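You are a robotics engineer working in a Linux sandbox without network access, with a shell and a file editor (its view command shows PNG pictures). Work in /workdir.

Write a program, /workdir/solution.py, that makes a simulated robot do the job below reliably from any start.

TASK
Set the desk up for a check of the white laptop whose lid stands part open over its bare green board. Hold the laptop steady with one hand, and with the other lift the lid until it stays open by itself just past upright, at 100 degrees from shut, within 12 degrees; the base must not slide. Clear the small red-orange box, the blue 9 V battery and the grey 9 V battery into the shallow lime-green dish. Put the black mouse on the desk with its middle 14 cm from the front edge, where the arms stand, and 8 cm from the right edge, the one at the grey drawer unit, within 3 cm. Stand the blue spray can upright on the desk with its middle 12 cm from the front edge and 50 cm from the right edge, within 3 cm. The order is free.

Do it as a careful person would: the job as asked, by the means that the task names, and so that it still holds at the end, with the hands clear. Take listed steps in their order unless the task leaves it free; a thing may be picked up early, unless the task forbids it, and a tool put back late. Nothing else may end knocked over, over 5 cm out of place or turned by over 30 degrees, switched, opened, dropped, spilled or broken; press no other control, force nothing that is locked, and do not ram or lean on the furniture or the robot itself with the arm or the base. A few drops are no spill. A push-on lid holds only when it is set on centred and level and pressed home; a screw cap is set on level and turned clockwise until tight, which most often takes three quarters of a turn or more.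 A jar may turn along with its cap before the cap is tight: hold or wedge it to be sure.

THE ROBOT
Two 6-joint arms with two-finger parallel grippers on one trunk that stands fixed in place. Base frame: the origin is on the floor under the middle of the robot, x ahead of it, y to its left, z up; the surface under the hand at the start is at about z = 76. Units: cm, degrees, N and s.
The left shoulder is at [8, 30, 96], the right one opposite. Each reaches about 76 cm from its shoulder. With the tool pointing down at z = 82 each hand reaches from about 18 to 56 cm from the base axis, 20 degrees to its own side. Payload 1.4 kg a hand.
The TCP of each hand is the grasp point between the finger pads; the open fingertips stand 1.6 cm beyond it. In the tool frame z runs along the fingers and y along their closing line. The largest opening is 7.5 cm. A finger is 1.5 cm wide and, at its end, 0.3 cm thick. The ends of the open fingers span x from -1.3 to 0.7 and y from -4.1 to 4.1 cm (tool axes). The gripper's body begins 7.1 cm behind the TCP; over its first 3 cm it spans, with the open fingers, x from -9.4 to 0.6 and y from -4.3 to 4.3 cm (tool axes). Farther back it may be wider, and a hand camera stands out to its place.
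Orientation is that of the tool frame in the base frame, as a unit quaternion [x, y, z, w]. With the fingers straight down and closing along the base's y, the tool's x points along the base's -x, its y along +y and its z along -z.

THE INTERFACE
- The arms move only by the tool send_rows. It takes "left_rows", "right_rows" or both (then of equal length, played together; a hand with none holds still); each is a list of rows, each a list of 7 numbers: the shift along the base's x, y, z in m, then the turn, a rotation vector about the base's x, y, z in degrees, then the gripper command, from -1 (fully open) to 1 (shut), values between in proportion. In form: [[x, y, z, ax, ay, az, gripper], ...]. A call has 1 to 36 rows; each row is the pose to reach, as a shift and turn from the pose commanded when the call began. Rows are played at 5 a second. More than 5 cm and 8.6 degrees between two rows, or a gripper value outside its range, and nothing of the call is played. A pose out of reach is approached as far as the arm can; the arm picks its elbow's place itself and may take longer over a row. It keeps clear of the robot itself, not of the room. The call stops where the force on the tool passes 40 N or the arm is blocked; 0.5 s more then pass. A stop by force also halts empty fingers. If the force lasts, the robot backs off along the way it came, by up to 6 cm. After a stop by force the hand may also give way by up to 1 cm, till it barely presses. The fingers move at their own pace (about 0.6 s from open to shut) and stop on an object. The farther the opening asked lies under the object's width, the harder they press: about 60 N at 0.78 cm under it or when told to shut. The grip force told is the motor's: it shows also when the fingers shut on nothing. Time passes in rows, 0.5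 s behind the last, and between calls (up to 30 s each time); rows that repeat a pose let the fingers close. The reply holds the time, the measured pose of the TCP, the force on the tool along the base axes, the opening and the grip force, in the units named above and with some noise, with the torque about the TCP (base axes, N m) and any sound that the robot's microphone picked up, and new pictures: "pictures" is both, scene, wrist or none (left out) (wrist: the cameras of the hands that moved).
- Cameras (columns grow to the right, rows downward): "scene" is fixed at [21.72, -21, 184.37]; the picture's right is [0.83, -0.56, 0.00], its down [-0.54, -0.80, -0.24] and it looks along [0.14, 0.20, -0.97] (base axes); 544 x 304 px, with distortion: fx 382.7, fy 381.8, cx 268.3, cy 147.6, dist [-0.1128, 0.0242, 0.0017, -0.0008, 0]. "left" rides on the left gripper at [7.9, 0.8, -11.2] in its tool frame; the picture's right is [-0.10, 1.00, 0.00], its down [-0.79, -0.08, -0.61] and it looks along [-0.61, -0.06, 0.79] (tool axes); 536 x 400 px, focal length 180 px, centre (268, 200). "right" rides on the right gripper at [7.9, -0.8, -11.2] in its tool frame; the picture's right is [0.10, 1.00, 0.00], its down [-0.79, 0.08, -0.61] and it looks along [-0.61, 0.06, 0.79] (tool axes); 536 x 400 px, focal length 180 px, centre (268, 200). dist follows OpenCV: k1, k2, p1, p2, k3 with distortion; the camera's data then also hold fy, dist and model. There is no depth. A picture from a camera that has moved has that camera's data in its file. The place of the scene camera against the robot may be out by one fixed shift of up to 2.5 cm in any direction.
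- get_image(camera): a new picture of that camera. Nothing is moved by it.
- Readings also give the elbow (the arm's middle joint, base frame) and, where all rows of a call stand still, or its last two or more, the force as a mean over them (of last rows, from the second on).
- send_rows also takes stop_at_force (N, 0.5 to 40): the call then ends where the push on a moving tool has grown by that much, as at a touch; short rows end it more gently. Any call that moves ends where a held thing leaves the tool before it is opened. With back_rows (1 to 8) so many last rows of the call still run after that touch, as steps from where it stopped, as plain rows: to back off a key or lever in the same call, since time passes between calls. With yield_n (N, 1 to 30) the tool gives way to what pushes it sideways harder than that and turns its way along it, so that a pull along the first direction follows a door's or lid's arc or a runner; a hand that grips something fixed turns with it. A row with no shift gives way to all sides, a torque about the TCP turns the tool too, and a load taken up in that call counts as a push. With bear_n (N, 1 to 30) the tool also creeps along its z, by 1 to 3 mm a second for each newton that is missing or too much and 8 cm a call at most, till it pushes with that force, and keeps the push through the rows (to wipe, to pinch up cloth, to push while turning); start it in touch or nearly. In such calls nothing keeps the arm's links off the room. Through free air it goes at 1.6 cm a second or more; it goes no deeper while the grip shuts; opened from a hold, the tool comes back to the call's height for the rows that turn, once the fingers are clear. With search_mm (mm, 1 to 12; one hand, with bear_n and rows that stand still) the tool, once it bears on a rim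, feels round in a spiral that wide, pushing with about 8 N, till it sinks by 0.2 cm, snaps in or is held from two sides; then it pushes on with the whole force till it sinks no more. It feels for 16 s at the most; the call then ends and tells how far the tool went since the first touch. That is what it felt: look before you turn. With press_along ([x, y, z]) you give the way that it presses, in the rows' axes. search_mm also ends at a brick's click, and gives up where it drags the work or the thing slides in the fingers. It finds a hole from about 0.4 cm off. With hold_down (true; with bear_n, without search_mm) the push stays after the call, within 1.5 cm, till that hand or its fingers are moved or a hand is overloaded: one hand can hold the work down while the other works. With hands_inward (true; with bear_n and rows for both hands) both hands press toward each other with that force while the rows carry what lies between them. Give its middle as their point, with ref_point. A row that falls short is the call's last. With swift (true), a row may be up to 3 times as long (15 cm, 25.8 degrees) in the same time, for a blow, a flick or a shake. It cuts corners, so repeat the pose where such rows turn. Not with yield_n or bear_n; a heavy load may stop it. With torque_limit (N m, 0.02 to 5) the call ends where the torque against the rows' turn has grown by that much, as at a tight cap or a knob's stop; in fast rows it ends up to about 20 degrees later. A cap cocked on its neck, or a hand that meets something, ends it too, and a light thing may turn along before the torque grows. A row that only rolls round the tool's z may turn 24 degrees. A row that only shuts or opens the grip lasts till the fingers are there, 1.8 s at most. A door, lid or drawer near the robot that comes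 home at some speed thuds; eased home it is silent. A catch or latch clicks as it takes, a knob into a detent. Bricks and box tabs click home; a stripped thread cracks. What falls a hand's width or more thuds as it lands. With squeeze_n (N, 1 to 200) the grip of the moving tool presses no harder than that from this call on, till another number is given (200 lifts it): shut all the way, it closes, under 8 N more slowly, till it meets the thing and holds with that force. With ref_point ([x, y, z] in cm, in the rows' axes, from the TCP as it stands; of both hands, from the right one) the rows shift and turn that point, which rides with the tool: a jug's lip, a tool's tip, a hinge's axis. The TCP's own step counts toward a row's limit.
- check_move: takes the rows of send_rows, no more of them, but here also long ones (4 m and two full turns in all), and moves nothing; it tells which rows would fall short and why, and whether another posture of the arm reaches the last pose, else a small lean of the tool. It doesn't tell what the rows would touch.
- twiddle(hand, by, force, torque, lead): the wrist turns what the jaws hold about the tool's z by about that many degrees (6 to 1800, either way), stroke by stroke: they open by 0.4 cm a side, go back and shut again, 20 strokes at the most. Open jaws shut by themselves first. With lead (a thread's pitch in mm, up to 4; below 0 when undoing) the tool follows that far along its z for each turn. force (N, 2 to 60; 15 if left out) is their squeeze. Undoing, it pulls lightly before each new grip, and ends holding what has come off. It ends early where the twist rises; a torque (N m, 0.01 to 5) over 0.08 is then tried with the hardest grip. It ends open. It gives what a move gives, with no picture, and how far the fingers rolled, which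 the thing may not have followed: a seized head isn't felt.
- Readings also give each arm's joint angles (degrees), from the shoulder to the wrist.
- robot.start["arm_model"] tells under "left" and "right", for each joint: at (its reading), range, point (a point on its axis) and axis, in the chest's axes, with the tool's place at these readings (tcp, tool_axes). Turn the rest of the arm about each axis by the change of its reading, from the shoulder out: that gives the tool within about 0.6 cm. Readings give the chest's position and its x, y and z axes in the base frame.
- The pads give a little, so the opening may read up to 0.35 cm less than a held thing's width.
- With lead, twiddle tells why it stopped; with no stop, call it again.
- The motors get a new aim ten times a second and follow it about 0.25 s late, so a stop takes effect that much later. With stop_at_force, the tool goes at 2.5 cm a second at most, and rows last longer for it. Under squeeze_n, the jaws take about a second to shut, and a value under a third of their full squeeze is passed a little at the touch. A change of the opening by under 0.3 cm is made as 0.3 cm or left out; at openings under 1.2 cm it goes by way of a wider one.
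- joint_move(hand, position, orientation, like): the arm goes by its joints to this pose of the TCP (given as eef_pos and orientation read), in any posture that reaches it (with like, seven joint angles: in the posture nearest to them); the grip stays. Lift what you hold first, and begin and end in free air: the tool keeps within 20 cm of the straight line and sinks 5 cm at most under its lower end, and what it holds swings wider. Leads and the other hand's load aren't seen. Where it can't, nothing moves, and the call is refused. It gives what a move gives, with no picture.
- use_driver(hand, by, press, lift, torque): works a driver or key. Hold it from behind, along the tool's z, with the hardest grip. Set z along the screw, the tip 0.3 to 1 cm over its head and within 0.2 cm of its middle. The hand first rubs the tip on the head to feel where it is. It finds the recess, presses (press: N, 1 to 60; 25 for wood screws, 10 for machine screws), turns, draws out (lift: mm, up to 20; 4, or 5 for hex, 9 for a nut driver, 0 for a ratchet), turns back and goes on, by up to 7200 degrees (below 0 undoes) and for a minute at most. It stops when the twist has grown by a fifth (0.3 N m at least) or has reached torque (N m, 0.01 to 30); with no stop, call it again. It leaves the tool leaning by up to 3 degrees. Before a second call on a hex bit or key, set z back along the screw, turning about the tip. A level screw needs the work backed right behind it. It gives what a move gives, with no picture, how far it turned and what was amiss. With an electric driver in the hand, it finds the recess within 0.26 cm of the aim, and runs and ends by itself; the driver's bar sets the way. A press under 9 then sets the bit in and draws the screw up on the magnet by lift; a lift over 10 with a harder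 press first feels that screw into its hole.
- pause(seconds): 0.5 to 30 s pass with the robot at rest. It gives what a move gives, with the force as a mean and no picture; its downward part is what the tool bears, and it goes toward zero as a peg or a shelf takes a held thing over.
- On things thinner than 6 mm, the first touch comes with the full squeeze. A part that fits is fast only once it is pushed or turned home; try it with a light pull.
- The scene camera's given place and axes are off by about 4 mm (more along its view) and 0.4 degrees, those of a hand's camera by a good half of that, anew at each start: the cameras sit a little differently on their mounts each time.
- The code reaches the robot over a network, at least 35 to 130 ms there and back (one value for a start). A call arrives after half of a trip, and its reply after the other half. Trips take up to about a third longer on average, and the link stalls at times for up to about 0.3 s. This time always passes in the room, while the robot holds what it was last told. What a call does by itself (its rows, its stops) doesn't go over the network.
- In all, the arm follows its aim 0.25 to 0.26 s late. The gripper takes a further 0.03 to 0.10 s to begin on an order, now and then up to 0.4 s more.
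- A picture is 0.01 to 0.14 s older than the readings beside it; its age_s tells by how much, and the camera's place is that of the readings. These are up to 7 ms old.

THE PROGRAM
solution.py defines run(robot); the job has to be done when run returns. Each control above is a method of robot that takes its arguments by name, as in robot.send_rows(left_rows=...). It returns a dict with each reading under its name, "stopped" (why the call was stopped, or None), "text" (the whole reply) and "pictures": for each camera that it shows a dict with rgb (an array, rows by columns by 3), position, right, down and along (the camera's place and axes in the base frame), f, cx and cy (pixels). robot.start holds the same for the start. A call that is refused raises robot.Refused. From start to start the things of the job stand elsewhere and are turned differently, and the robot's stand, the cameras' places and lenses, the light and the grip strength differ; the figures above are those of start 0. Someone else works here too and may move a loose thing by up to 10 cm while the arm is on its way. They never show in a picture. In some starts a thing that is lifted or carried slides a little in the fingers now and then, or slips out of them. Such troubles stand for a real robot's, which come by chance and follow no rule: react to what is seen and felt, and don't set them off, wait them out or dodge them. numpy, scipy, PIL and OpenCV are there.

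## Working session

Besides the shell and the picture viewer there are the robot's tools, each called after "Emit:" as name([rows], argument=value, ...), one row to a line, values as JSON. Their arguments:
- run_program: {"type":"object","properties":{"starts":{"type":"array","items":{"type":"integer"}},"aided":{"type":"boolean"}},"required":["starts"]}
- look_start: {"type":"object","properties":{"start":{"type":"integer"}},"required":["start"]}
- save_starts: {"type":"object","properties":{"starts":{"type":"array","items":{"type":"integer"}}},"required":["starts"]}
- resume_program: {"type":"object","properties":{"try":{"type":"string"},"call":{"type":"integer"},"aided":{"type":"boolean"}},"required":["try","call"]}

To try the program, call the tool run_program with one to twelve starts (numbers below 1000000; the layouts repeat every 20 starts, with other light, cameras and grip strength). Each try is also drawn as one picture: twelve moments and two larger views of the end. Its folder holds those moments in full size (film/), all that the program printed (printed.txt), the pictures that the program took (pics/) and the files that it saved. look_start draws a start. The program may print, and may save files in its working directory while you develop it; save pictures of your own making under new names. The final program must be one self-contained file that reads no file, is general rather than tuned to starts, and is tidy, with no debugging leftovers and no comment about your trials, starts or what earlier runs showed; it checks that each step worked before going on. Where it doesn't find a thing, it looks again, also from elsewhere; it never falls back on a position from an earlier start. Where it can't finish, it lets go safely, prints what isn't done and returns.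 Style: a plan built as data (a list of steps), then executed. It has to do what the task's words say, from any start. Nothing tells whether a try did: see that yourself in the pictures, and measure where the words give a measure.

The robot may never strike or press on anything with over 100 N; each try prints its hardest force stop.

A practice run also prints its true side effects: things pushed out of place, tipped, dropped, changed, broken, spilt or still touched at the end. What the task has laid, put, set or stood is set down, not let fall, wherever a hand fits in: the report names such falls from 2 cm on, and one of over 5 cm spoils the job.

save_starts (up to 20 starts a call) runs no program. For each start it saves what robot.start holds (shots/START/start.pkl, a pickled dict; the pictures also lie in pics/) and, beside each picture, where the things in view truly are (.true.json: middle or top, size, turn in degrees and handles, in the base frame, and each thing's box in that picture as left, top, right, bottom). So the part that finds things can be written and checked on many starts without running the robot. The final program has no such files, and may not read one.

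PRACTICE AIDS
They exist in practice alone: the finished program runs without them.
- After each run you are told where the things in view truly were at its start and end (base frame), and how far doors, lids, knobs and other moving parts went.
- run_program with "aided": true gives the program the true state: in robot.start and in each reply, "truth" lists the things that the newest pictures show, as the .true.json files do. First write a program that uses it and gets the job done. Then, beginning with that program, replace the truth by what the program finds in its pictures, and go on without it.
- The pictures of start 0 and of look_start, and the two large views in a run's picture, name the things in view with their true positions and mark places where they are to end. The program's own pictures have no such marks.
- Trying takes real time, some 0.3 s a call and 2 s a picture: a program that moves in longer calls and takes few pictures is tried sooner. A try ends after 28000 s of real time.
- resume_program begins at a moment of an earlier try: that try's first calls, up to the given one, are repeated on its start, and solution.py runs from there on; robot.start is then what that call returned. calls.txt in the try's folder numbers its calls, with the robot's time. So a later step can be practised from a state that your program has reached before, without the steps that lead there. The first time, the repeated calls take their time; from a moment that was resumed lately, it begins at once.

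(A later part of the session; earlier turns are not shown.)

```bash
cd /workdir; ls; cat build.sh; wc -l dev/*.py; cat dev/p1_geometry.py dev/p2_robot.py
```

```text
__pycache__
build.sh
dev
pics
runs
shots
solution.py
start0
tmp
#!/bin/bash
# build.sh [debug] : assembles solution.py
cd /workdir
cat dev/p[1-7]*.py > solution.py
if [ "$1" = debug ]; then cat dev/debug.py >> solution.py; [ -n "$2" ] && echo "$2" >> solution.py; fi
python3 -m py_compile solution.py && wc -l solution.py
   27 dev/base0.py
  103 dev/debug.py
  140 dev/p1_geometry.py
  184 dev/p2_robot.py
  135 dev/p3_things.py
  166 dev/p4a_view.py
  225 dev/p4b_find.py
  134 dev/p4c_eyes.py
  202 dev/p5_motion.py
  196 dev/p6_grips.py
  353 dev/p7_job.py
   11 dev/spy.py
   10 dev/x_data.py
   38 dev/x_lid.py
   14 dev/x_lid2.py
   13 dev/x_lid3.py
   19 dev/x_probe.py
 1970 total
"""Sets the desk up for a check of the laptop: clears three small things into the dish,
places the mouse and the spray can, and lifts the lid while the other hand holds the base.

Units are cm, degrees and N in the robot's base frame. A tool pose is
[x, y, z, yaw, pitch, roll]; with all angles zero the fingers point straight down.
"""
from collections import Counter
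from contextlib import contextmanager
from copy import copy
from dataclasses import dataclass, replace
from itertools import product

import cv2
import numpy as np
from scipy.ndimage import map_coordinates
from scipy.optimize import least_squares
from scipy.sparse.csgraph import dijkstra
from scipy.spatial.transform import Rotation

DESK_Z = 76.0
FULL_OPENING = 7.5
FINGERTIP = 1.6
FAR = 4.0
FINGERS_DOWN = np.diag([-1.0, 1.0, -1.0])


class Trouble(Exception):
    """A step did not go as planned; the desk has to be looked at again."""


def attempt(skill, *arguments):
    try:
        skill(*arguments)
    except Trouble as trouble:
        print("Trouble:", trouble)


# ---------------------------------------------------------------- geometry

def turn(axes, *angles):
    """Rotation matrices about the moving axes named; the angles may be arrays."""
    result = np.eye(3)
    for axis, angle in zip(axes, angles):
        i, j, k = np.roll([0, 1, 2], -"XYZ".index(axis))
        step = np.zeros((*np.shape(angle), 3, 3))
        step[..., i, i] = 1
        step[..., j, j] = step[..., k, k] = np.cos(np.radians(angle))
        step[..., k, j] = np.sin(np.radians(angle))
        step[..., j, k] = -step[..., k, j]
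        result = result @ step
    return result


def wrap(angle, period=360.0):
    return (angle + period / 2) % period - period / 2


def heading(angle):
    return np.array([np.cos(np.radians(angle)), np.sin(np.radians(angle)), 0.0])


def tool_axes(pose):
    pose = np.asarray(pose, float)
    return turn("ZYX", pose[..., 3], -pose[..., 4], pose[..., 5]) @ FINGERS_DOWN


def tool_pose(position, axes):
    m = axes @ FINGERS_DOWN
    angles = np.degrees(np.stack([np.arctan2(m[..., 1, 0], m[..., 0, 0]),
                                  np.arctan2(m[..., 2, 0], np.hypot(m[..., 2, 1], m[..., 2, 2])),
                                  np.arctan2(m[..., 2, 1], m[..., 2, 2])], -1))
    return np.concatenate([np.broadcast_to(position, angles.shape), angles], -1)


def levelled(axes):
    """The axes tilted so that the most upright of them is exactly so."""
    up = axes[:, np.abs(axes[2]).argmax()]
    tilt = np.cross(up, [0, 0, np.sign(up[2])]) / np.sinc(np.arccos(min(abs(up[2]), 1)) / np.pi)
    return Rotation.from_rotvec(tilt).as_matrix() @ axes


def raised(pose, height):
    return pose + np.multiply.outer(height, [0, 0, 1.0, 0, 0, 0])


@dataclass
class Solid:
    """A rectangle with rounded corners, drawn out along its own z."""
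    centre: np.ndarray
    axes: np.ndarray
    size: tuple
    corner: float = 0.0

    def carried(self, position, axes):
        return Solid(position + axes @ self.centre, axes @ self.axes, self.size, self.corner)

    def distance(self, points):
        local = np.abs((points - self.centre) @ self.axes)
        u = local[..., 0] - self.size[0] / 2 + self.corner
        v = local[..., 1] - self.size[1] / 2 + self.corner
        side = np.hypot(np.maximum(u, 0), np.maximum(v, 0)) + np.minimum(np.maximum(u, v), 0)
        side, end = side - self.corner, local[..., 2] - self.size[2] / 2
        outside = np.hypot(np.maximum(side, 0), np.maximum(end, 0))
        return outside + np.minimum(np.maximum(side, end), 0)

    def vertices(self):
        half = np.array(self.size) / 2 - [self.corner, self.corner, 0]
        angles = np.radians(np.arange(11.25, 360, 22.5) if self.corner else np.arange(45, 360, 90))
        ring = np.c_[np.cos(angles), np.sin(angles)]
        ring = np.sign(ring) * half[:2] + ring * self.corner
        points = np.vstack([np.c_[ring, np.full(len(ring), z)] for z in (-half[2], half[2])])
        return self.centre + points @ self.axes.T

    def balls(self, radius):
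        """Rows of (x, y, z, radius) that fill the solid."""
        radius = min(radius, min(self.size) / 2)
        spans = [np.linspace(radius - s / 2, s / 2 - radius, int(np.ceil(s / radius / 1.5 - 0.34)))
                 for s in self.size]
        points = self.centre + np.array(list(product(*spans))) @ self.axes.T
        points = points[self.distance(points) < -0.6 * radius]
        return np.c_[points, np.minimum(radius, -self.distance(points)) + 0.1 * radius]


def block(xs, ys, zs, corner=0.0):
    spans = np.array([xs, ys, zs], float)
    return Solid(spans.mean(1), np.eye(3), tuple(np.ptp(spans, axis=1)), corner)


def cylinder(radius, zs):
    return block((-radius, radius), (-radius, radius), zs, radius)


def gaps(balls, solids):
    """For each set of balls (n, m, 4), the smallest distance to any of the solids, up to FAR."""
    least, rough = np.full(len(balls), FAR), balls[:, ::9]
    for solid in solids:
        near = (solid.distance(rough[..., :3]) - rough[..., 3]).min(1) < least + 9
        distances = solid.distance(balls[near, :, :3]) - balls[near, :, 3]
        least[near] = np.minimum(least[near], distances.min(1))
    return least


# ---------------------------------------------------------------- the robot's shape and joints

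# The trunk's plate that carries the arms, and the mast on it.
TRUNK = [block((-14, 16.2), (-39, 39), (79, 86.3)), block((-14, 0), (-8, 8), (86, 160))]

# N m per radian, from the base to the wrist.
JOINT_STIFFNESS = np.array([80.0, 80.0, 80.0, 10.0, 10.0, 10.0])
# The degrees by which friction keeps each moving joint behind its aim.
JOINT_DRAG = np.array([0.25, 0.5, 0.42, 0.45, 0.42, 0.35])

# Along a finger: tool z, how far it spreads to the tool's -x there, and its thickness.
FINGER_PROFILE = [(1.4, -1.1, 0.4), (0.8, -1.3, 0.5), (0.1, -1.6, 0.65), (-0.7, -2.2, 0.9),
                  (-1.6, -3.0, 1.2), (-2.6, -4.0, 1.5), (-3.8, -5.6, 1.9), (-5.0, -8.0, 2.2),
                  (-6.1, -9.4, 2.3)]
FINGER = np.array([(x, thick / 2, z, thick / 2) for z, back, thick in FINGER_PROFILE
                   for x in np.linspace(back + thick / 2, 0.7 - thick / 2,
                                        int((0.7 - back) / thick / 0.8) + 1)])
HAND_CAMERA = np.array([7.9, 0, -11.2])
PALM = np.array([(x, y, -7.6, 1.5) for x in np.linspace(-8, -0.8, 5) for y in np.linspace(-3, 3, 5)]
                + [(-4.4, 0, z, 3.6) for z in (-11, -14)] + [(-9, 0, -10.5, 2.2)]
                + [(x, 0, -12, 1.3) for x in (0, 2, 4)] + [(7.9, 0, -11.6, 2.4)])


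def hand_balls(opening):
    """The gripper as balls in the tool frame."""
    finger = FINGER + [0, opening / 2, 0, 0]
    return np.vstack([finger, finger * [1, -1, 1, 1], PALM])


def placed_balls(balls, positions, axes):
    centres = positions[:, None] + balls[:, :3] @ axes.transpose(0, 2, 1)
    return np.concatenate([centres, np.broadcast_to(balls[:, 3:], (*centres.shape[:2], 1))], -1)


class Linkage:
    """Closed-form inverse kinematics of one arm, with the lengths of the robot's own model."""

    def __init__(self, model, chest):
        points = np.array(model["point"]) + chest
        base, shoulder, elbow, wrist = points[[0, 1, 3, 4]]
        axes = np.array(model["tool_axes"]).T
        knuckle = points[6] + axes[:, 2] * ((points[5] - points[6]) @ axes[:, 2])
        self.base = np.r_[base[:2], shoulder[2]]
        self.offset = np.linalg.norm(shoulder - self.base)
        self.upper = np.linalg.norm(elbow - shoulder)
        self.fore = np.linalg.norm(wrist - elbow)
        self.neck = np.linalg.norm(knuckle - wrist)
        self.knuckle = (knuckle - model["tcp"] - chest) @ axes
        bend = np.degrees(np.arccos((elbow - shoulder) @ (wrist - elbow) / self.upper / self.fore))
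        self.crank = model["at"][3] - bend
        lean, elbow, tip, _, spin = (model["range"][i] for i in (1, 3, 4, 5, 6))
        self.limits = np.array([(-100, 100), lean, (self.crank + 15, elbow[1]), tip, (-70, 70), spin])

    def azimuth(self, positions, axes):
        reach = positions + axes @ self.knuckle - self.base
        return np.degrees(np.arctan2(reach[..., 1], reach[..., 0]))

    @staticmethod
    def wrist_angles(azimuth, axes):
        m = turn("Z", -azimuth) @ axes @ FINGERS_DOWN
        return np.degrees(np.stack([np.arctan2(m[..., 0, 2], m[..., 2, 2]),
                                    np.arctan2(-m[..., 1, 2], np.hypot(m[..., 1, 0], m[..., 1, 1])),
                                    np.arctan2(m[..., 1, 0], m[..., 1, 1])], -1))

    def joints(self, positions, axes):
        """Azimuth, lean of the upper arm, bend of the elbow, and the three wrist angles."""
        azimuth = self.azimuth(positions, axes)
        tip, swing, spin = self.wrist_angles(azimuth, axes).T
        knuckle = ((positions + axes @ self.knuckle - self.base)[:, None] @ turn("Z", azimuth))[:, 0]
        ahead = knuckle[:, 0] + self.neck * np.sin(np.radians(tip)) - self.offset
        above = knuckle[:, 2] + self.neck * np.cos(np.radians(tip))
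        cosine = (ahead**2 + above**2 - self.upper**2 - self.fore**2) / (2 * self.upper * self.fore)
        bend = np.arccos(np.clip(cosine, -1, 1))
        lean = np.degrees(np.arctan2(ahead, above) - np.arctan2(
            self.fore * np.sin(bend), self.upper + self.fore * np.cos(bend)))
        elbow = np.degrees(bend) + self.crank
        return np.c_[azimuth, lean, elbow, 180 + tip - lean - elbow, swing, spin]

    def slack(self, joints):
        """The degrees left to the nearest joint limit or singular posture."""
        return np.minimum(joints - self.limits[:, 0], self.limits[:, 1] - joints).min(1)

    def skeleton(self, joints):
        """Shoulder, elbow, wrist and knuckle."""
        plane = turn("Z", joints[:, 0])
        leans = np.cumsum(joints[:, 1:4], 1) - [0, self.crank, 0]
        points = [self.base + self.offset * plane[:, :, 0]]
        for length, lean in zip((self.upper, self.fore, self.neck), leans.T):
            points.append(points[-1] + length * (plane @ turn("Y", lean))[:, :, 2])
        return points

    def tool(self, joints):
        axes = turn("ZYXZ", joints[:, 0], joints[:, 1:4].sum(1) - 180, *joints[:, 4:].T) @ FINGERS_DOWN
        return self.skeleton(joints)[3] - axes @ self.knuckle, axes

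    def balls(self, joints):
        shoulder, elbow, wrist, knuckle = self.skeleton(joints)
        centres = [a + (b - a) * t for a, b in ((shoulder, elbow), (elbow, wrist))
                   for t in (0.2, 0.4, 0.6, 0.8, 1)] + [knuckle]
        return np.concatenate([np.stack(centres, 1), np.full((len(joints), 11, 1), 4.8)], -1)

    def wind_up(self, joints, point, force):
        """How far each joint's aim has to lead it for a point of the tool to push with a force."""
        positions, axes = self.tool(joints + np.vstack([np.zeros(6), np.degrees(1e-4) * np.eye(6)]))
        points = (positions + axes @ point) / 100
        return np.degrees((points[1:] - points[0]) / 1e-4 @ force / JOINT_STIFFNESS)


class Arm:
    """One arm: what is read of it, how far that is from the truth, and what it holds."""

    def __init__(self, side, reading):
        self.side = side
        self.linkage = Linkage(reading["arm_model"][side], np.array(reading["chest position"]))
        self.shift_error = np.zeros(3)
        self.wrist_error = np.zeros(3)
        self.drag = np.zeros(6)
        self.jaws = FULL_OPENING
        self.held, self.held_width, self.slid = None, 0.0, 0.0
        self.read(reading)

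    def read(self, reading):
        self.read_position = np.array(reading[self.side + "_eef_pos"], float)
        self.read_axes = Rotation.from_quat(reading[self.side + "_orientation"]).as_matrix()
        self.opening = reading[self.side + "_grip_width"]
        self.force = np.array(reading[self.side + "_wrist_force"], float)

    def _offset(self, azimuth, positions, axes, sign):
        angles = self.linkage.wrist_angles(azimuth, axes) + sign * self.wrist_error
        plane = turn("Z", azimuth)
        return (positions + sign * plane @ self.shift_error,
                plane @ turn("YXZ", *angles.T) @ FINGERS_DOWN)

    def frame(self):
        """Where the tool truly is: its position and axes."""
        azimuth = self.linkage.azimuth(self.read_position, self.read_axes)
        return self._offset(azimuth, self.read_position, self.read_axes, 1)

    def joints(self, poses=None):
        """The joints as they stand now, or as they would stand at these poses."""
        if poses is None:
            return self.linkage.joints(self.read_position[None], self.read_axes[None])
        return self.linkage.joints(*self.as_read(poses))

    def pose(self):
        return tool_pose(*self.frame())

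    def as_read(self, poses):
        """The readings at which the tool truly stands at these poses."""
        true = read = poses[:, :3], tool_axes(poses)
        for _ in range(2):
            read = self._offset(self.linkage.azimuth(*read), *true, -1)
        return read

    def calibrate(self, position, axes):
        """Learns the readings' error from a measurement of where the tool truly is."""
        azimuth = self.linkage.azimuth(self.read_position, self.read_axes)
        self.shift_error = turn("Z", -azimuth) @ (position - self.read_position)
        self.wrist_error = wrap(self.linkage.wrist_angles(azimuth, axes)
                                - self.linkage.wrist_angles(azimuth, self.read_axes))

    def take(self, thing, width):
        """Notes that the fingers have shut on the thing, which has drawn it to their middle."""
        held = thing.seen_from(*self.frame())
        self.held = held.carried([0, -held.middle[1], 0], np.eye(3))
        self.held_width, self.slid = min(self.opening, width), 0.0

    def holds(self):
        return self.opening > self.held_width - 0.6

    def shift_load(self, shift):
        self.held = self.held.carried(shift @ self.frame()[1], np.eye(3))
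        self.slid -= shift[2]

    def load(self):
        """What the hand holds, placed in the room."""
        return self.held and self.held.carried(*self.frame())

    def balls(self):
        position, axes = self.frame()
        hand = placed_balls(hand_balls(self.opening), position[None], axes[None])[0]
        return np.vstack([hand, self.linkage.balls(self.joints())[0]])
```

```bash
cd /workdir; cat dev/p3_things.py dev/p4a_view.py
```

```text
# ---------------------------------------------------------------- the things on the desk

BOX, BLUE_CELL, GREY_CELL = "red-orange box", "blue battery", "grey battery"
MOUSE, CAN, DISH, LAPTOP = "mouse", "spray can", "dish", "laptop"

DISH_SIZE, DISH_WALL, DISH_FLOOR = (15.0, 11.0, 1.8), 1.0, 0.4
BASE_DEPTH, BASE_WIDTH, BASE_HEIGHT = 18.6, 27.9, 1.8
HINGE, LID_LENGTH, LID_THICKNESS = np.array([9.4, 0.0, 2.2]), 18.1, 0.5
STRAW = block((0.7, 10.3), (-0.15, 0.15), (11.85, 12.15))


def dish_parts():
    a, b, height = DISH_SIZE[0] / 2, DISH_SIZE[1] / 2, DISH_SIZE[2]
    return ([block((s * a, s * (a - DISH_WALL)), (-b, b), (0, height)) for s in (-1, 1)]
            + [block((-a, a), (s * b, s * (b - DISH_WALL)), (0, height)) for s in (-1, 1)])


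# Each thing stands on the origin of its own frame; the first solid is its body.
SHAPES = {
    BOX: [block((-1.2, 1.2), (-1.5, 1.5), (0, 2.4))],
    BLUE_CELL: [block((-1.3, 1.3), (-0.9, 0.9), (0, 4.8))],
    GREY_CELL: [block((-1.3, 1.3), (-0.9, 0.9), (0, 4.8))],
    MOUSE: [block((-2.3, 2.3), (-3.5, 3.5), (0, 3.0), 2.2)],
    CAN: [cylinder(2.3, (0, 9.0)), cylinder(1.8, (9.0, 10.6)), cylinder(1.0, (10.6, 12.7)), STRAW],
    DISH: dish_parts(),
    LAPTOP: [block((-BASE_DEPTH / 2, BASE_DEPTH / 2), (-BASE_WIDTH / 2, BASE_WIDTH / 2),
                   (0, BASE_HEIGHT))],
}

# The ways in which a thing can come to rest, the usual one first.
RESTS = {name: [np.eye(3)] for name in SHAPES}
RESTS[BOX] = [np.eye(3), turn("X", 90)]
RESTS[CAN] = [np.eye(3), turn("Y", 90)]
RESTS[BLUE_CELL] = RESTS[GREY_CELL] = [np.eye(3), turn("X", 90), turn("Y", 90)]

# The points whose hull a camera sees of each thing.
HULLS = {name: np.vstack([part.vertices() for part in parts if part is not STRAW])
         for name, parts in SHAPES.items()}
HULLS[MOUSE] = np.array([turn("ZY", around, -up)[:, 0] * [2.15, 3.4, 2.2] + [0, 0, 0.8]
                         for around in range(0, 360, 20) for up in range(-20, 81, 20)])
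HULLS[LAPTOP] = np.vstack([block((-9.1, 9.1), (-13.7, 13.7), (0, 1), 1.2).vertices(),
                           block((-9.3, 9.3), (-13.95, 13.95), (1, 1.8), 1.4).vertices()])


def lid_solid(angle):
    """The lid in the laptop's frame, whose x runs from the front to the hinge."""
    lid = block((-LID_LENGTH, 0), (-BASE_WIDTH / 2, BASE_WIDTH / 2), (0, LID_THICKNESS))
    return lid.carried(HINGE, turn("Y", angle))


@dataclass
class Thing:
    name: str
    position: np.ndarray
    axes: np.ndarray
    lid: float = 0.0
    turn_scores: np.ndarray = 0.0

    def at(self, points):
        return self.position + np.asarray(points, float) @ self.axes.T

    def solids(self):
        parts = SHAPES[self.name] + ([lid_solid(self.lid)] if self.name == LAPTOP else [])
        return [part.carried(self.position, self.axes) for part in parts]

    def hulls(self):
        lid = [self.solids()[1].vertices()] if self.name == LAPTOP else []
        return [self.at(HULLS[self.name])] + lid

    def away_from(self, other):
        return np.linalg.norm(self.hulls()[0][:, None] - other.hulls()[0], axis=-1).min(1).max()

    def balls(self):
        return np.vstack([solid.balls(0.9) for solid in self.solids()])

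    def carried(self, position, axes):
        return replace(self, position=position + axes @ self.position, axes=axes @ self.axes)

    def seen_from(self, position, axes):
        return self.carried(-axes.T @ position, axes.T)

    @property
    def middle(self):
        return self.position if self.name == DISH else self.at(SHAPES[self.name][0].centre)

    @property
    def yaw(self):
        return np.degrees(np.arctan2(self.axes[1, 0], self.axes[0, 0]))

    @property
    def upright(self):
        return self.axes[2, 2] > 0.9

    def heights(self):
        heights = self.solids()[0].vertices()[:, 2]
        return heights.min(), heights.max()


def resting(name, x, y, axes, floor=DESK_Z):
    """The thing turned as given, with its middle over (x, y) and its body on the floor."""
    thing = Thing(name, np.zeros(3), axes)
    return thing.carried(np.array([x, y, floor]) - [*thing.middle[:2], thing.heights()[0]], np.eye(3))


@dataclass
class Desk:
    """The front right corner of the desk top, and how the desk is turned."""
    corner: np.ndarray
    yaw: float

    def point(self, from_front, from_right):
        return self.corner + turn("Z", self.yaw) @ [from_front, from_right, 0]

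    def measure(self, points):
        """How far points lie from the front edge and from the right edge."""
        return ((points - self.corner) @ turn("Z", self.yaw))[..., :2]

    def top(self):
        return block((0.5, 75), (0.5, 140), (0, 0)).carried(self.corner, turn("Z", self.yaw))

    def mat(self):
        return block((35.5, 70), (35, 84), (0, 0.2)).carried(self.corner, turn("Z", self.yaw))

    def furniture(self):
        """What stands round the free front strip of the desk, with room to spare."""
        zones = [block((31, 90), (-60, -0.5), (-40, 19)),    # drawer unit
                 block((42, 90), (-60, -10), (19, 32)),      # bin on it
                 block((40.5, 70), (38, 80), (0, 2.2)),      # parts on the mat
                 Solid(np.array([40.5, 54.7, 1.1]), turn("Z", 37), (17, 1.8, 2.2)),  # toothbrush
                 block((30, 70), (80, 130), (0, 4)),         # tray of screws
                 block((48, 90), (84, 130), (0, 25)),        # parts cabinet
                 block((54, 90), (5, 40), (0, 12))]          # devices behind the laptop
        return [zone.carried(self.corner, turn("Z", self.yaw)) for zone in zones]


# ---------------------------------------------------------------- pictures

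MAP_STEP, PATCH = 0.25, 12
DESK_MAP = np.stack(np.meshgrid(np.arange(10, 72, MAP_STEP), np.arange(-44, 64, MAP_STEP), [DESK_Z],
                                indexing="ij"), -1)[:, :, 0]
BALL = np.array([v for v in product((-1, 0, 1), repeat=3) if any(v)], float)
BALL /= np.linalg.norm(BALL, axis=1, keepdims=True)
COMPASS = np.array([heading(angle)[:2] for angle in range(0, 360, 15)]).T
ROW_PHASES = (np.arange(24) + 0.5) * np.pi / 24
WORK_STRIP = block((18, 55), (-32, 45), (DESK_Z, DESK_Z))


def ramp(values, zero, one):
    return np.clip((values - zero) / (one - zero), 0, 1)


def grown(mask, pixels):
    return cv2.dilate(np.uint8(mask), np.ones((2 * pixels + 1,) * 2)) > 0


class View:
    """One picture with its camera."""

    def __init__(self, picture):
        self.position = np.array(picture["position"], float)
        axes = np.array([picture[key] for key in ("right", "down", "along")]).T
        self.axes = Rotation.from_matrix(axes).as_matrix()
        self.focal = np.array([picture["f"], picture.get("fy", picture["f"])])
        self.centre = np.array([picture["cx"], picture["cy"]])
        self.distortion = picture.get("dist", np.zeros(5))
        rgb = picture["rgb"].astype(np.float32)
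        self.light = np.log(rgb.mean(-1) + 8)
        red, green, blue = np.moveaxis(np.log(cv2.GaussianBlur(rgb, (0, 0), 0.7) + 8), -1, 0)
        self.warmth, self.greenness = red - blue, green - (red + blue) / 2
        self.wood = (self.warmth > 0.22) & (red > green) & (red - green < 0.65)
        self.hidden = np.zeros(self.light.shape, bool)

    def project(self, points):
        local = (points - self.position) @ self.axes
        flat = np.clip(local[..., :2] / np.maximum(local[..., 2:], 0.01), -40, 40)
        k1, k2, p1, p2, k3 = self.distortion
        x, y = np.moveaxis(flat, -1, 0)
        r = np.minimum(x * x + y * y, 2)
        bent = np.stack([2 * p1 * x * y + p2 * (r + 2 * x * x), 2 * p2 * x * y + p1 * (r + 2 * y * y)], -1)
        return (flat * (1 + r * (k1 + r * (k2 + r * k3)))[..., None] + bent) * self.focal + self.centre

    def sample(self, image, points):
        """The image's values at points in the room; zero outside the picture."""
        pixels = np.moveaxis(self.project(points)[..., ::-1], -1, 0)
        return map_coordinates(image.astype(np.float32), pixels, order=1)

    def outline(self, hulls, grow=0):
        """The pixels that show any of these convex sets of points."""
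        mask = np.zeros(self.light.shape, np.uint8)
        for points in hulls:
            depth = (points - self.position) @ self.axes[:, 2] - 0.5
            near, far = depth <= 0, depth > 0
            share = (depth[far, None] / (depth[far, None] - depth[near]))[..., None]
            cuts = points[far, None] + share * (points[near] - points[far, None])
            if far.any():
                pixels = self.project(np.vstack([points[far], cuts.reshape(-1, 3)]))
                cv2.fillConvexPoly(mask, cv2.convexHull(np.int32(pixels * 4)), 1, shift=2)
        return grown(mask, grow)

    def hide(self, balls, solids):
        """Marks what these balls and solids cover as not to be judged."""
        balls = balls[np.linalg.norm(balls[:, :3] - self.position, axis=1) > balls[:, 3] + 2.5]
        hulls = [ball[:3] + 1.15 * ball[3] * BALL for ball in balls]
        self.hidden |= self.outline(hulls + [solid.vertices() for solid in solids], 3)

    def moved(self, change, pivot):
        """The same picture from a camera that is shifted, and turned about the pivot."""
        view, rotation = copy(self), Rotation.from_rotvec(change[3:], degrees=True).as_matrix()
        view.position = pivot + change[:3] + rotation @ (self.position - pivot)
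        view.axes = rotation @ self.axes
        return view

    def grain(self, blur):
        """The wood grain of the desk top as seen from straight above, and where it shows."""
        shown = self.sample(~grown(self.hidden | ~self.wood, 1), DESK_MAP) > 0.5
        weight = np.float32(shown)
        light = self.sample(cv2.GaussianBlur(self.light, (0, 0), blur), DESK_MAP) * weight
        fine, coarse = (cv2.GaussianBlur(light, (0, 0), s) / (cv2.GaussianBlur(weight, (0, 0), s) + 1e-3)
                        for s in (1, 5))
        return (fine - coarse) * weight, shown

    def judge_colours(self):
        """How much each pixel looks like each colour, measured against the wood of the desk."""
        wood = self.wood & ~self.hidden
        on_strip = wood & self.outline([WORK_STRIP.vertices()])
        wood = next(mask for mask in (on_strip, wood, np.ones_like(wood)) if mask.sum() > 300)
        light, green = (part - np.median(part[wood]) for part in (self.light, self.greenness))
        warm = self.warmth / max(np.median(self.warmth[wood]), 0.3)
        cool, blue = ramp(warm, 0.78, 0.34), ramp(warm, -0.05, -0.6)
        self.colours = {
            "cool": cool, "blue": blue, "grey": cool * (1 - blue),
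            "violet": blue * ramp(green, -0.15, -0.3),
            "black": cool * (1 - blue) * ramp(light, -0.15, -0.5),
            "white": cool * ramp(light, -0.3, 0.3),
            "board": cool * ramp(green, 0.05, 0.2),
            "lime": (1 - cool) * ramp(green, 0.15, 0.4),
            "red": ramp(warm, 1.1, 1.7) * ramp(green, -0.08, -0.28),
            "top": (1 - cool) * ramp(light, -0.9, -0.55)}
        # In the dish all is tinged with green, but only the dish itself is bright lime.
        lime = self.colours["lime"] >= 0.9 * self.colours["lime"].max()
        self.colours["not dish"] = 1 - (ramp(green / max(np.median(green[lime]), 0.3), 0.45, 0.8)
                                        * ramp(light - np.median(light[lime]), -0.95, -0.6))

    def cover(self, row_sums, hulls):
        """Sums of some images over the outline of each convex set of points (n, m, 3)."""
        pixels = self.project(hulls)
        a = np.take_along_axis(pixels, (pixels @ COMPASS).argmax(1)[..., None], 1)
        edges = (np.roll(a, -1, 1) - a)[:, None]
        top, bottom = np.clip([a[..., 1].min(1), a[..., 1].max(1)], 0, len(row_sums) - 1)[..., None]
        rows = top + (bottom - top) * (1 - np.cos(ROW_PHASES)) / 2
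        share = (rows[..., None] - a[:, None, :, 1]) / (edges[..., 1] + 1e-9)
        crossed, columns = (share >= 0) & (share <= 1), a[:, None, :, 0] + share * edges[..., 0]
        left, right = (cv2.remap(row_sums, np.float32(np.clip(side + 0.5, 0, row_sums.shape[1] - 1)),
                                 np.float32(rows), cv2.INTER_LINEAR)
                       for side in (np.where(crossed, columns, 1e6).min(-1),
                                    np.where(crossed, columns, -1e6).max(-1)))
        heights = (bottom - top) * np.sin(ROW_PHASES) * ROW_PHASES[0]
        return ((right - left) * heights[..., None]).sum(1).T


def grain_matches(view, reference, reach):
    """Pairs of desk points: where the view places a patch of grain, and where the reference does."""
    grain, shown = view.grain(0.7)
    wide, pairs = PATCH + reach, []
    for i, j in product(*(range(wide, size - wide, 10) for size in grain.shape)):
        patch = np.s_[i - PATCH:i + PATCH + 1, j - PATCH:j + PATCH + 1]
        if shown[patch].mean() < 0.8 or np.linalg.norm(DESK_MAP[i, j] - view.position) > 55:
            continue
        fit = cv2.matchTemplate(reference[i - wide:i + wide + 1, j - wide:j + wide + 1], grain[patch],
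                                cv2.TM_CCOEFF_NORMED)
        a, b = np.unravel_index(fit.argmax(), fit.shape)
        if fit[a, b] > 0.45 and 0 < min(a, b) and max(a, b) < 2 * reach:
            between = [(p - r) / (2 * (p + r - 2 * q) - 1e-9)
                       for p, q, r in (fit[a - 1:a + 2, b], fit[a, b - 1:b + 2])]
            shift = np.r_[a - reach + between[0], b - reach + between[1], 0] * MAP_STEP
            pairs.append((DESK_MAP[i, j], DESK_MAP[i, j] + shift))
    return np.array(pairs).reshape(-1, 2, 3)


def align(view, reference, pivot, doubt):
    """The shift and turn that lay a hand's view on the scene camera's grain; None if unsure."""
    change = np.zeros(6)
    for reach, scales in ((22, (1.0, 0.3)), (7, (0.2,)), (3, (0.15,))):
        current = view.moved(change, pivot)
        pairs = grain_matches(current, reference, reach)
        if len(pairs) < 8:
            return None
        rays = (pairs[:, 0] - current.position) @ current.axes

        def misses(trial):
            camera = view.moved(trial, pivot)
            ways = rays @ camera.axes.T
            hits = camera.position + ways * (DESK_Z - camera.position[2]) / ways[:, 2:]
            return np.r_[(hits - pairs[:, 1])[:, :2].ravel(), 0.15 * trial / doubt]

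        for scale in scales:
            change = least_squares(misses, change, loss="cauchy", f_scale=scale).x
    agree = np.linalg.norm(misses(change)[:-6].reshape(-1, 2), axis=1) < 0.3
    return change if agree.sum() >= 12 and agree.mean() > 0.6 else None
```

```bash
cd /workdir; cat dev/p4b_find.py dev/p4c_eyes.py
```

```text
# ---------------------------------------------------------------- finding things in pictures

# For each thing: the colour of all of it, the colour that tells it from others, and the least
# share of its outline that the telling colour fills.
COLOURS = {LAPTOP: ("cool", "board", 0.03), DISH: ("lime", "lime", 0.5), CAN: ("cool", "violet", 0.08),
           MOUSE: ("cool", "black", 0.4), BOX: ("red", "red", 0.18),
           BLUE_CELL: ("cool", "blue", 0.12), GREY_CELL: ("cool", "grey", 0.3)}
VIVID = ("red", "lime", "blue", "violet")
CONVINCING = 0.35
TURNS = np.arange(-90, 90, 5.0)
NEIGHBOURS = np.array(list(product((0, -1, 1), (0, -1, 1), (0,), (0, -1, 1))))


def find_desk(views):
    """The desk's front and right edges are where its wood ends."""
    points = DESK_MAP[DESK_MAP[..., 0] < 48]
    points = points + np.random.default_rng(0).uniform(-0.5, 0.5, points.shape) * [MAP_STEP, MAP_STEP, 0]
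    wood = 0
    for view in views:
        # Only a camera in front of the trunk sees past it, down to the desk's edge.
        past_trunk = (points[:, 0] < 18.5) & (view.position[0] > 19)
        weight = np.where(past_trunk, 1, view.sample(~view.hidden, points))
        wood = wood + weight * view.sample(2 * view.colours["top"] - 1, points)
    step, best = np.repeat([1, -1], 10), (0, None)
    for yaw in np.arange(-10, 10.1, 0.5):
        places = points @ turn("Z", yaw)[:, :2] / MAP_STEP
        corner, strength = [], 0
        for axis, (low, high) in enumerate(((12.5, 40), (-41, -12))):
            bins = np.arange(low / MAP_STEP - 10, high / MAP_STEP + 10)
            edges = np.convolve(np.histogram(places[:, axis], bins, weights=wood)[0], step, "valid")
            corner.append(low + edges.argmax() * MAP_STEP)
            strength += edges.max()
        if strength > best[0]:
            best = strength, Desk(turn("Z", yaw) @ [*corner, DESK_Z], yaw)
    return best[1]


class Finder:
    """Fits the outline of one thing to several views at once."""

    def __init__(self, name, views, desk, others):
        self.name, self.views, self.desk, self.others = name, views, desk, others
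        body, mark, self.least_mark = COLOURS[name]
        self.marks, self.row_sums = [], []
        for view in views:
            covered = view.hidden | view.outline(
                [hull for other in others if other.name != DISH for hull in other.hulls()], 1)
            plain = ~covered if body in VIVID else view.plain & ~covered
            marked = view.colours[mark] * (~covered if mark in VIVID else plain)
            over_dish = ~grown(~view.outline([dish.hulls()[0] for dish in others if dish.name == DISH]), 3)
            coloured = np.maximum(view.colours[body], view.colours["not dish"] * over_dish)
            layers = np.dstack([np.where(plain, coloured, marked), np.where(plain, 1, marked),
                                marked, np.ones_like(marked)])
            self.marks.append(marked)
            self.row_sums.append(np.float32(np.pad(layers.cumsum(1), ((0, 0), (1, 0), (0, 0)))))

    def in_dish(self, place):
        return any(in_dish(np.r_[place[:2], DESK_Z], dish) for dish in self.others if dish.name == DISH)

    def put(self, place, axes):
        return resting(self.name, *place[:2], axes, DESK_Z + DISH_FLOOR * self.in_dish(place))

    def sums(self, thing, margin, changes=np.zeros((1, 4))):
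        """For each view: how much of the thing's grown outline is its colour, is judged, is marked
        and is in the picture, with the thing moved by each (x, y, z, yaw)."""
        hull = HULLS[self.name]
        middle = (hull.min(0) + hull.max(0)) / 2
        hull = middle + (hull - middle) * np.maximum(1 + 2 * margin / np.ptp(hull, axis=0), 0)
        if self.name == LAPTOP:
            hull[:, 0] = np.minimum(hull[:, 0], 2.0)  # Only the front of the base shows clearly.
        hulls = ((thing.at(hull) - thing.middle) @ turn("Z", changes[:, 3]).transpose(0, 2, 1)
                 + (thing.middle + changes[:, :3])[:, None])
        weights = [np.linalg.norm(thing.middle - view.position) / view.focal[0] for view in self.views]
        return np.array([weight * view.cover(sums, hulls)
                         for weight, view, sums in zip(weights, self.views, self.row_sums)])

    def scores(self, thing, changes):
        """High where the thing's colour reaches its outline and stops there."""
        whole, wider = (self.sums(thing, margin, changes).sum(0) for margin in (0.0, 0.8))
        scores = 2 * whole[0] - whole[1] - (wider - whole)[0] - np.linalg.norm(changes[:, :3], axis=1)
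        if self.name == LAPTOP:
            core = self.sums(thing, -2.5, changes).sum(0)
            scores -= 0.8 * (2 * core[0] - core[1])
        return scores

    def rate(self, thing):
        """The share of the thing seen in the best view, and how well its shape and its mark show."""
        whole, wider = (self.sums(thing, margin)[..., 0] for margin in (0.0, 1.0))
        framed = [view.sample(np.ones_like(view.light), thing.hulls()[0]).mean() for view in self.views]
        borne_out, seen = framed * whole.T[:2] / (whole[:, 3] + 0.5)
        body, judged, marked, _ = whole.sum(0) + 1e-3
        ring = (wider - whole).sum(0) + 1e-3
        apart = (ring[1] - ring[0]) / (ring[1] + 0.3 * (ring[3] - ring[1]))
        shape = ramp(body / judged, 0.3, 0.92) * ramp(apart, 0, 0.6) * ramp(max(seen - borne_out), 0.8, 0.55)
        least_mark = self.least_mark * (0.4 if self.in_dish(thing.middle) else 1)
        return seen.max(), shape, ramp(marked / judged / least_mark, 0.5, 1.5)

    def plausibility(self, thing):
        """Things stand on the desk, and seldom among the clutter at its back."""
        foot = np.r_[thing.middle[:2], DESK_Z + 0.5]
        cluttered = any(zone.distance(foot) < 0 for zone in self.desk.furniture())
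        return (self.desk.measure(foot).min() > 0) * (0.5 if cluttered else 1)

    def refine(self, thing, spread, yaws):
        """The best score and place of the thing near where it is, resting as it does."""
        offsets = np.linspace(-spread, spread, 5)
        changes = np.array(list(product(offsets, offsets, [0], yaws)))
        best = changes[self.scores(thing, changes).argmax()]
        step = np.array([spread / 3, spread / 3, 0, 10.0 * (len(yaws) > 1)])
        for _ in range(30):
            scores = self.scores(thing, best + NEIGHBOURS * step)
            best = best + NEIGHBOURS[scores.argmax()] * step
            step = step * (0.5 if scores.argmax() == 0 else 1)
            if step[0] < 0.03:
                break
        return scores.max(), self.put(thing.middle[:2] + best[:2], turn("Z", best[3]) @ thing.axes)

    def steadied(self, thing, known):
        """The upright thing turned as all looks agree that were taken since it last moved."""
        offsets = np.linspace(-0.4, 0.4, 5)
        changes = np.array(list(product(offsets, offsets, [0], TURNS - thing.yaw)))
        scores = self.scores(thing, changes).reshape(-1, len(TURNS)).max(0)
        if known and np.linalg.norm(thing.middle - known.middle) < 1:
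            scores = scores + 0.8 * known.turn_scores
        best = self.refine(self.put(thing.middle, turn("Z", TURNS[scores.argmax()])), 0.4, [0])[1]
        return replace(best, turn_scores=scores)

    def best_shift(self, thing, shifts):
        """That of the shifts by which the thing fits the views best."""
        return shifts[self.scores(thing, np.c_[shifts, np.zeros(len(shifts))]).argmax()]

    def fit_near(self, place, spread):
        """The best fit near a place, in any way that the thing can rest."""
        fits = []
        for k, rest in enumerate(RESTS[self.name]):
            yaws = np.arange(-90, 90, 22.5)
            if self.name == LAPTOP:
                yaws = np.arange(-40, 41, 10)
            elif self.name == CAN:
                yaws = np.arange(0, 360, 22.5) if k else [0]
            score, thing = self.refine(self.put(place, rest), spread, yaws)
            fits.append((score - 0.15 * abs(score) * (k > 0), thing))
        return max(fits, key=lambda fit: fit[0])[1]

    def search(self, last_seen=None):
        """The most convincing fit on the free part of the desk, or None."""
        size = np.ptp(HULLS[self.name], axis=0)
        points = DESK_MAP[::2, ::2]
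        heat = sum(view.sample(marked, points + [0, 0, size[2] * share])
                   for view, marked in zip(self.views, self.marks) for share in (0.25, 0.6))
        heat = cv2.GaussianBlur(heat, (0, 0), min(size[0] / 2, 6))
        from_front, from_right = np.moveaxis(self.desk.measure(points), -1, 0)
        heat *= (from_front > 0) & (from_front < 44) & (from_right > 0) & (from_right < 80)
        best, best_rating = None, CONVINCING
        for _ in range(4):
            place = points[np.unravel_index(heat.argmax(), heat.shape)]
            heat[np.linalg.norm(points - place, axis=-1) < 2 + size[1] / 2] = 0
            thing = self.fit_near(place, 0.6 + size[0] / 4)
            seen, shape, mark = self.rate(thing)
            rating = shape * mark * ramp(seen, 0.1, 0.6) * self.plausibility(thing)
            if last_seen is not None and np.linalg.norm(thing.middle - last_seen) > 14:
                rating *= 0.7
            if rating > best_rating:
                best, best_rating = thing, rating
            if rating > 0.85:
                break
        return best

    def track(self, known, exactly):
        """Where a known thing is now; None if it is gone from its place and not found."""
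        seen, shape, _ = self.rate(known)
        if seen < (0.25 if exactly else 0.6) or (shape > CONVINCING and not exactly):
            return known
        thing = self.fit_near(known.middle, 1.2)
        seen, shape, mark = self.rate(thing)
        # The mark does not show from every side; a thing that is still in its place needs none.
        if np.linalg.norm((thing.middle - known.middle)[:2]) > 1.5:
            shape *= mark * self.plausibility(thing)
        if seen > 0.2 and shape > CONVINCING:
            return thing if exactly else known
        return self.search(known.middle) if len(self.views) > 1 else None


def in_dish(point, dish, margin=0.0):
    local = (point - dish.position) @ dish.axes
    return bool(np.all(np.abs(local[..., :2]) < np.array(DISH_SIZE[:2]) / 2 - margin))


def with_straw(can, views, known):
    """The can turned about its axis so that its straw lies along the thin red line seen."""
    spins = np.arange(0, 360, 3.0)
    line = np.linspace([2.5, 0, STRAW.centre[2]], [9.8, 0, STRAW.centre[2]], 16)
    points = can.at(line @ turn("Z", spins).transpose(0, 2, 1))
    scores = np.where(points[:, -1, 2] < DESK_Z, -1.0, 0.0)
    if known:
        scores += 0.15 * ramp(turn("Z", spins)[:, :, 0] @ can.axes.T @ known.axes[:, 0], 0.97, 1)
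    for view in views:
        ridge = cv2.morphologyEx(-view.greenness, cv2.MORPH_TOPHAT, np.ones((7, 7)))
        ridge = ramp(ridge, 0.02, 0.15) * ~view.hidden
        scores += np.max([view.sample(ridge, points + 0.3 * shift).mean(1)
                          for shift in np.vstack([np.zeros(3), np.eye(3), -np.eye(3)])], 0) ** 2
    return replace(can, axes=can.axes @ turn("Z", spins[scores.argmax()]))


def lid_angle(laptop, views):
    """The angle at which the lid's white rim lies over white pixels that end at its edge."""
    angles = np.arange(20, 131, 1.0)
    half = BASE_WIDTH / 2

    def rim(inset):
        end, side = inset - LID_LENGTH, half - inset
        points = np.vstack([np.linspace([end, -12, 0], [end, 12, 0], 24)]
                           + [np.linspace([-7, y, 0], [-16.5, y, 0], 10) for y in (-side, side)])
        return laptop.at(HINGE + (points + [0, 0, LID_THICKNESS / 2]) @ turn("Y", angles).transpose(0, 2, 1))

    scores = 0
    for view in views:
        white = view.colours["white"] * ~view.hidden
        other = (1 - view.colours["white"]) * ~view.hidden
        beside = np.maximum(view.sample(other, rim(-1.0)), view.sample(other, rim(3.0)))
        scores = scores + (view.sample(white, rim(0.7)) * beside).mean(1)
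    scores = np.convolve(scores, [1, 2, 3, 2, 1], "same") / 9
    return angles[scores.argmax()]


# ---------------------------------------------------------------- keeping track of the desk

class Eyes:
    """Knows where the desk, the things on it and the hands truly are."""

    def __init__(self, robot, arms):
        self.robot, self.arms = robot, arms
        self.desk, self.things, self.missing = None, {}, set(COLOURS)
        self.scene_shift = np.zeros(3)
        self.grain = np.zeros(DESK_MAP.shape[:2], np.float32)

    def picture(self, camera):
        return View(self.robot.get_image(camera=camera)["pictures"][camera])

    def prepared(self, view):
        """The view with the robot masked out and the colours judged."""
        view.hide(np.vstack([arm.balls() for arm in self.arms]), TRUNK)
        view.judge_colours()
        return view

    def scene_view(self, picture=None):
        view = (picture or self.picture("scene")).moved(np.r_[self.scene_shift, 0, 0, 0], 0)
        grain, shown = self.prepared(view).grain(0.3)
        self.grain = np.where(shown, grain, self.grain)
        return view

    def hand_view(self, arm, picture=None):
        """A view from the hand, which also tells how far the arm's readings are out."""
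        position, axes = arm.frame()
        tilt = Rotation.from_matrix(axes @ arm.read_axes.T).as_rotvec(degrees=True)
        view = picture or self.picture(arm.side)
        view = view.moved(np.r_[position - arm.read_position, tilt], arm.read_position)
        change = align(view, self.grain, position, np.array([2, 2, 1, 5, 5, 5]))
        if change is not None:
            view = view.moved(change, position)
            arm.calibrate(position + change[:3], Rotation.from_rotvec(change[3:], degrees=True).as_matrix() @ axes)
        return self.prepared(view)

    def mark_plain(self, view):
        """Notes where the view has nothing but wood behind the things."""
        cover = [zone.vertices() for zone in (*self.desk.furniture(), self.desk.mat())]
        view.plain = view.outline([self.desk.top().vertices()]) & ~view.outline(cover, 1)
        return view

    def all_views(self):
        scene, hands = self.picture("scene"), [self.picture(arm.side) for arm in self.arms]
        if self.desk is None:
            # The scene camera is out by as much as both hands seem to be out alike.
            self.scene_view(scene)
            for arm, picture in zip(self.arms, hands):
                self.hand_view(arm, picture)
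            self.scene_shift = np.mean([arm.read_position - arm.frame()[0] for arm in self.arms], 0) * [1, 1, 0]
            self.grain[:] = 0
            for arm in self.arms:
                arm.calibrate(arm.frame()[0] + self.scene_shift, arm.frame()[1])
        views = [self.scene_view(scene)] + [self.hand_view(*pair) for pair in zip(self.arms, hands)]
        self.desk = self.desk or find_desk(views)
        return views

    def update(self, views, wanted):
        """Measures the wanted things anew and checks the others; returns those not found."""
        loads = [solid.vertices() for arm in self.arms if arm.held for solid in arm.load().solids()]
        for view in views:
            self.mark_plain(view).hidden |= view.outline(loads, 4)
        missing = set()
        for name in COLOURS:
            known = self.things.get(name)
            if known is None and name not in wanted:
                continue
            finder = Finder(name, views, self.desk, self.others(name))
            thing = finder.track(known, name in wanted) if known else finder.search()
            if thing is None:
                missing.add(name)
                continue
            if thing is known:
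                continue
            if name == CAN:
                thing = with_straw(thing, views, known)
            elif name == LAPTOP:
                thing.lid = lid_angle(thing, views)
            elif name != DISH and thing.upright:
                thing = finder.steadied(thing, known)
            self.things[name] = thing
        return missing

    def load_shift(self, arm, view, shifts):
        """By which of the shifts the load lies off from where it is thought to be."""
        finder = Finder(arm.held.name, [self.mark_plain(view)], self.desk, self.others(arm.held.name))
        return finder.best_shift(arm.load(), shifts)

    def measure_grip(self, arm):
        """Measures where a thing that still stands on the desk sits between the fingers."""
        view = self.hand_view(arm)
        along = np.cross(arm.frame()[1][:, 1], [0, 0, 1])
        arm.shift_load(self.load_shift(arm, view, np.outer(np.linspace(-1, 1, 41), along)))

    def glance(self, arm, wanted=()):
        """A close look from the hand; the scene camera has to confirm that something has moved.

        Returns the names of the things that have moved, on the desk or in the fingers.
        """
        view, before, slid = self.hand_view(arm), dict(self.things), set()
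        if arm.held:
            # A load only slides down; it can seem to rise by no more than it seemed to sink.
            slide = self.load_shift(arm, view, np.outer(np.arange(arm.slid, -3.6, -0.1), [0, 0, 1]))
            if abs(slide[2]) > 0.75:
                arm.shift_load(slide)
                slid.add(arm.held.name)
        doubtful = self.update([view], wanted) | self.moved_since(before)
        if doubtful or arm.held:
            self.things = dict(before)
        if doubtful:
            for name in self.update([view, self.scene_view()], doubtful) & set(wanted):
                raise Trouble(f"the {name} is no longer where it was")
        return slid | self.moved_since(before)

    def moved_since(self, before):
        return {name for name, thing in before.items() if thing.away_from(self.things[name]) > 1.2}

    def others(self, name):
        return [thing for thing in self.things.values() if thing.name != name]

    def solids(self, without=None):
        return [solid for thing in self.others(without) for solid in thing.solids()] + self.desk.furniture()

    def ground(self, points):
        """How far points lie over the bare desk: inside its edges and outside the laptop."""
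        margins = self.desk.measure(points).min(-1)
        if LAPTOP in self.things:
            base = self.things[LAPTOP].solids()[0]
            margins = np.minimum(margins, base.distance(points * [1, 1, 0] + [0, 0, base.centre[2]]))
        return margins
```

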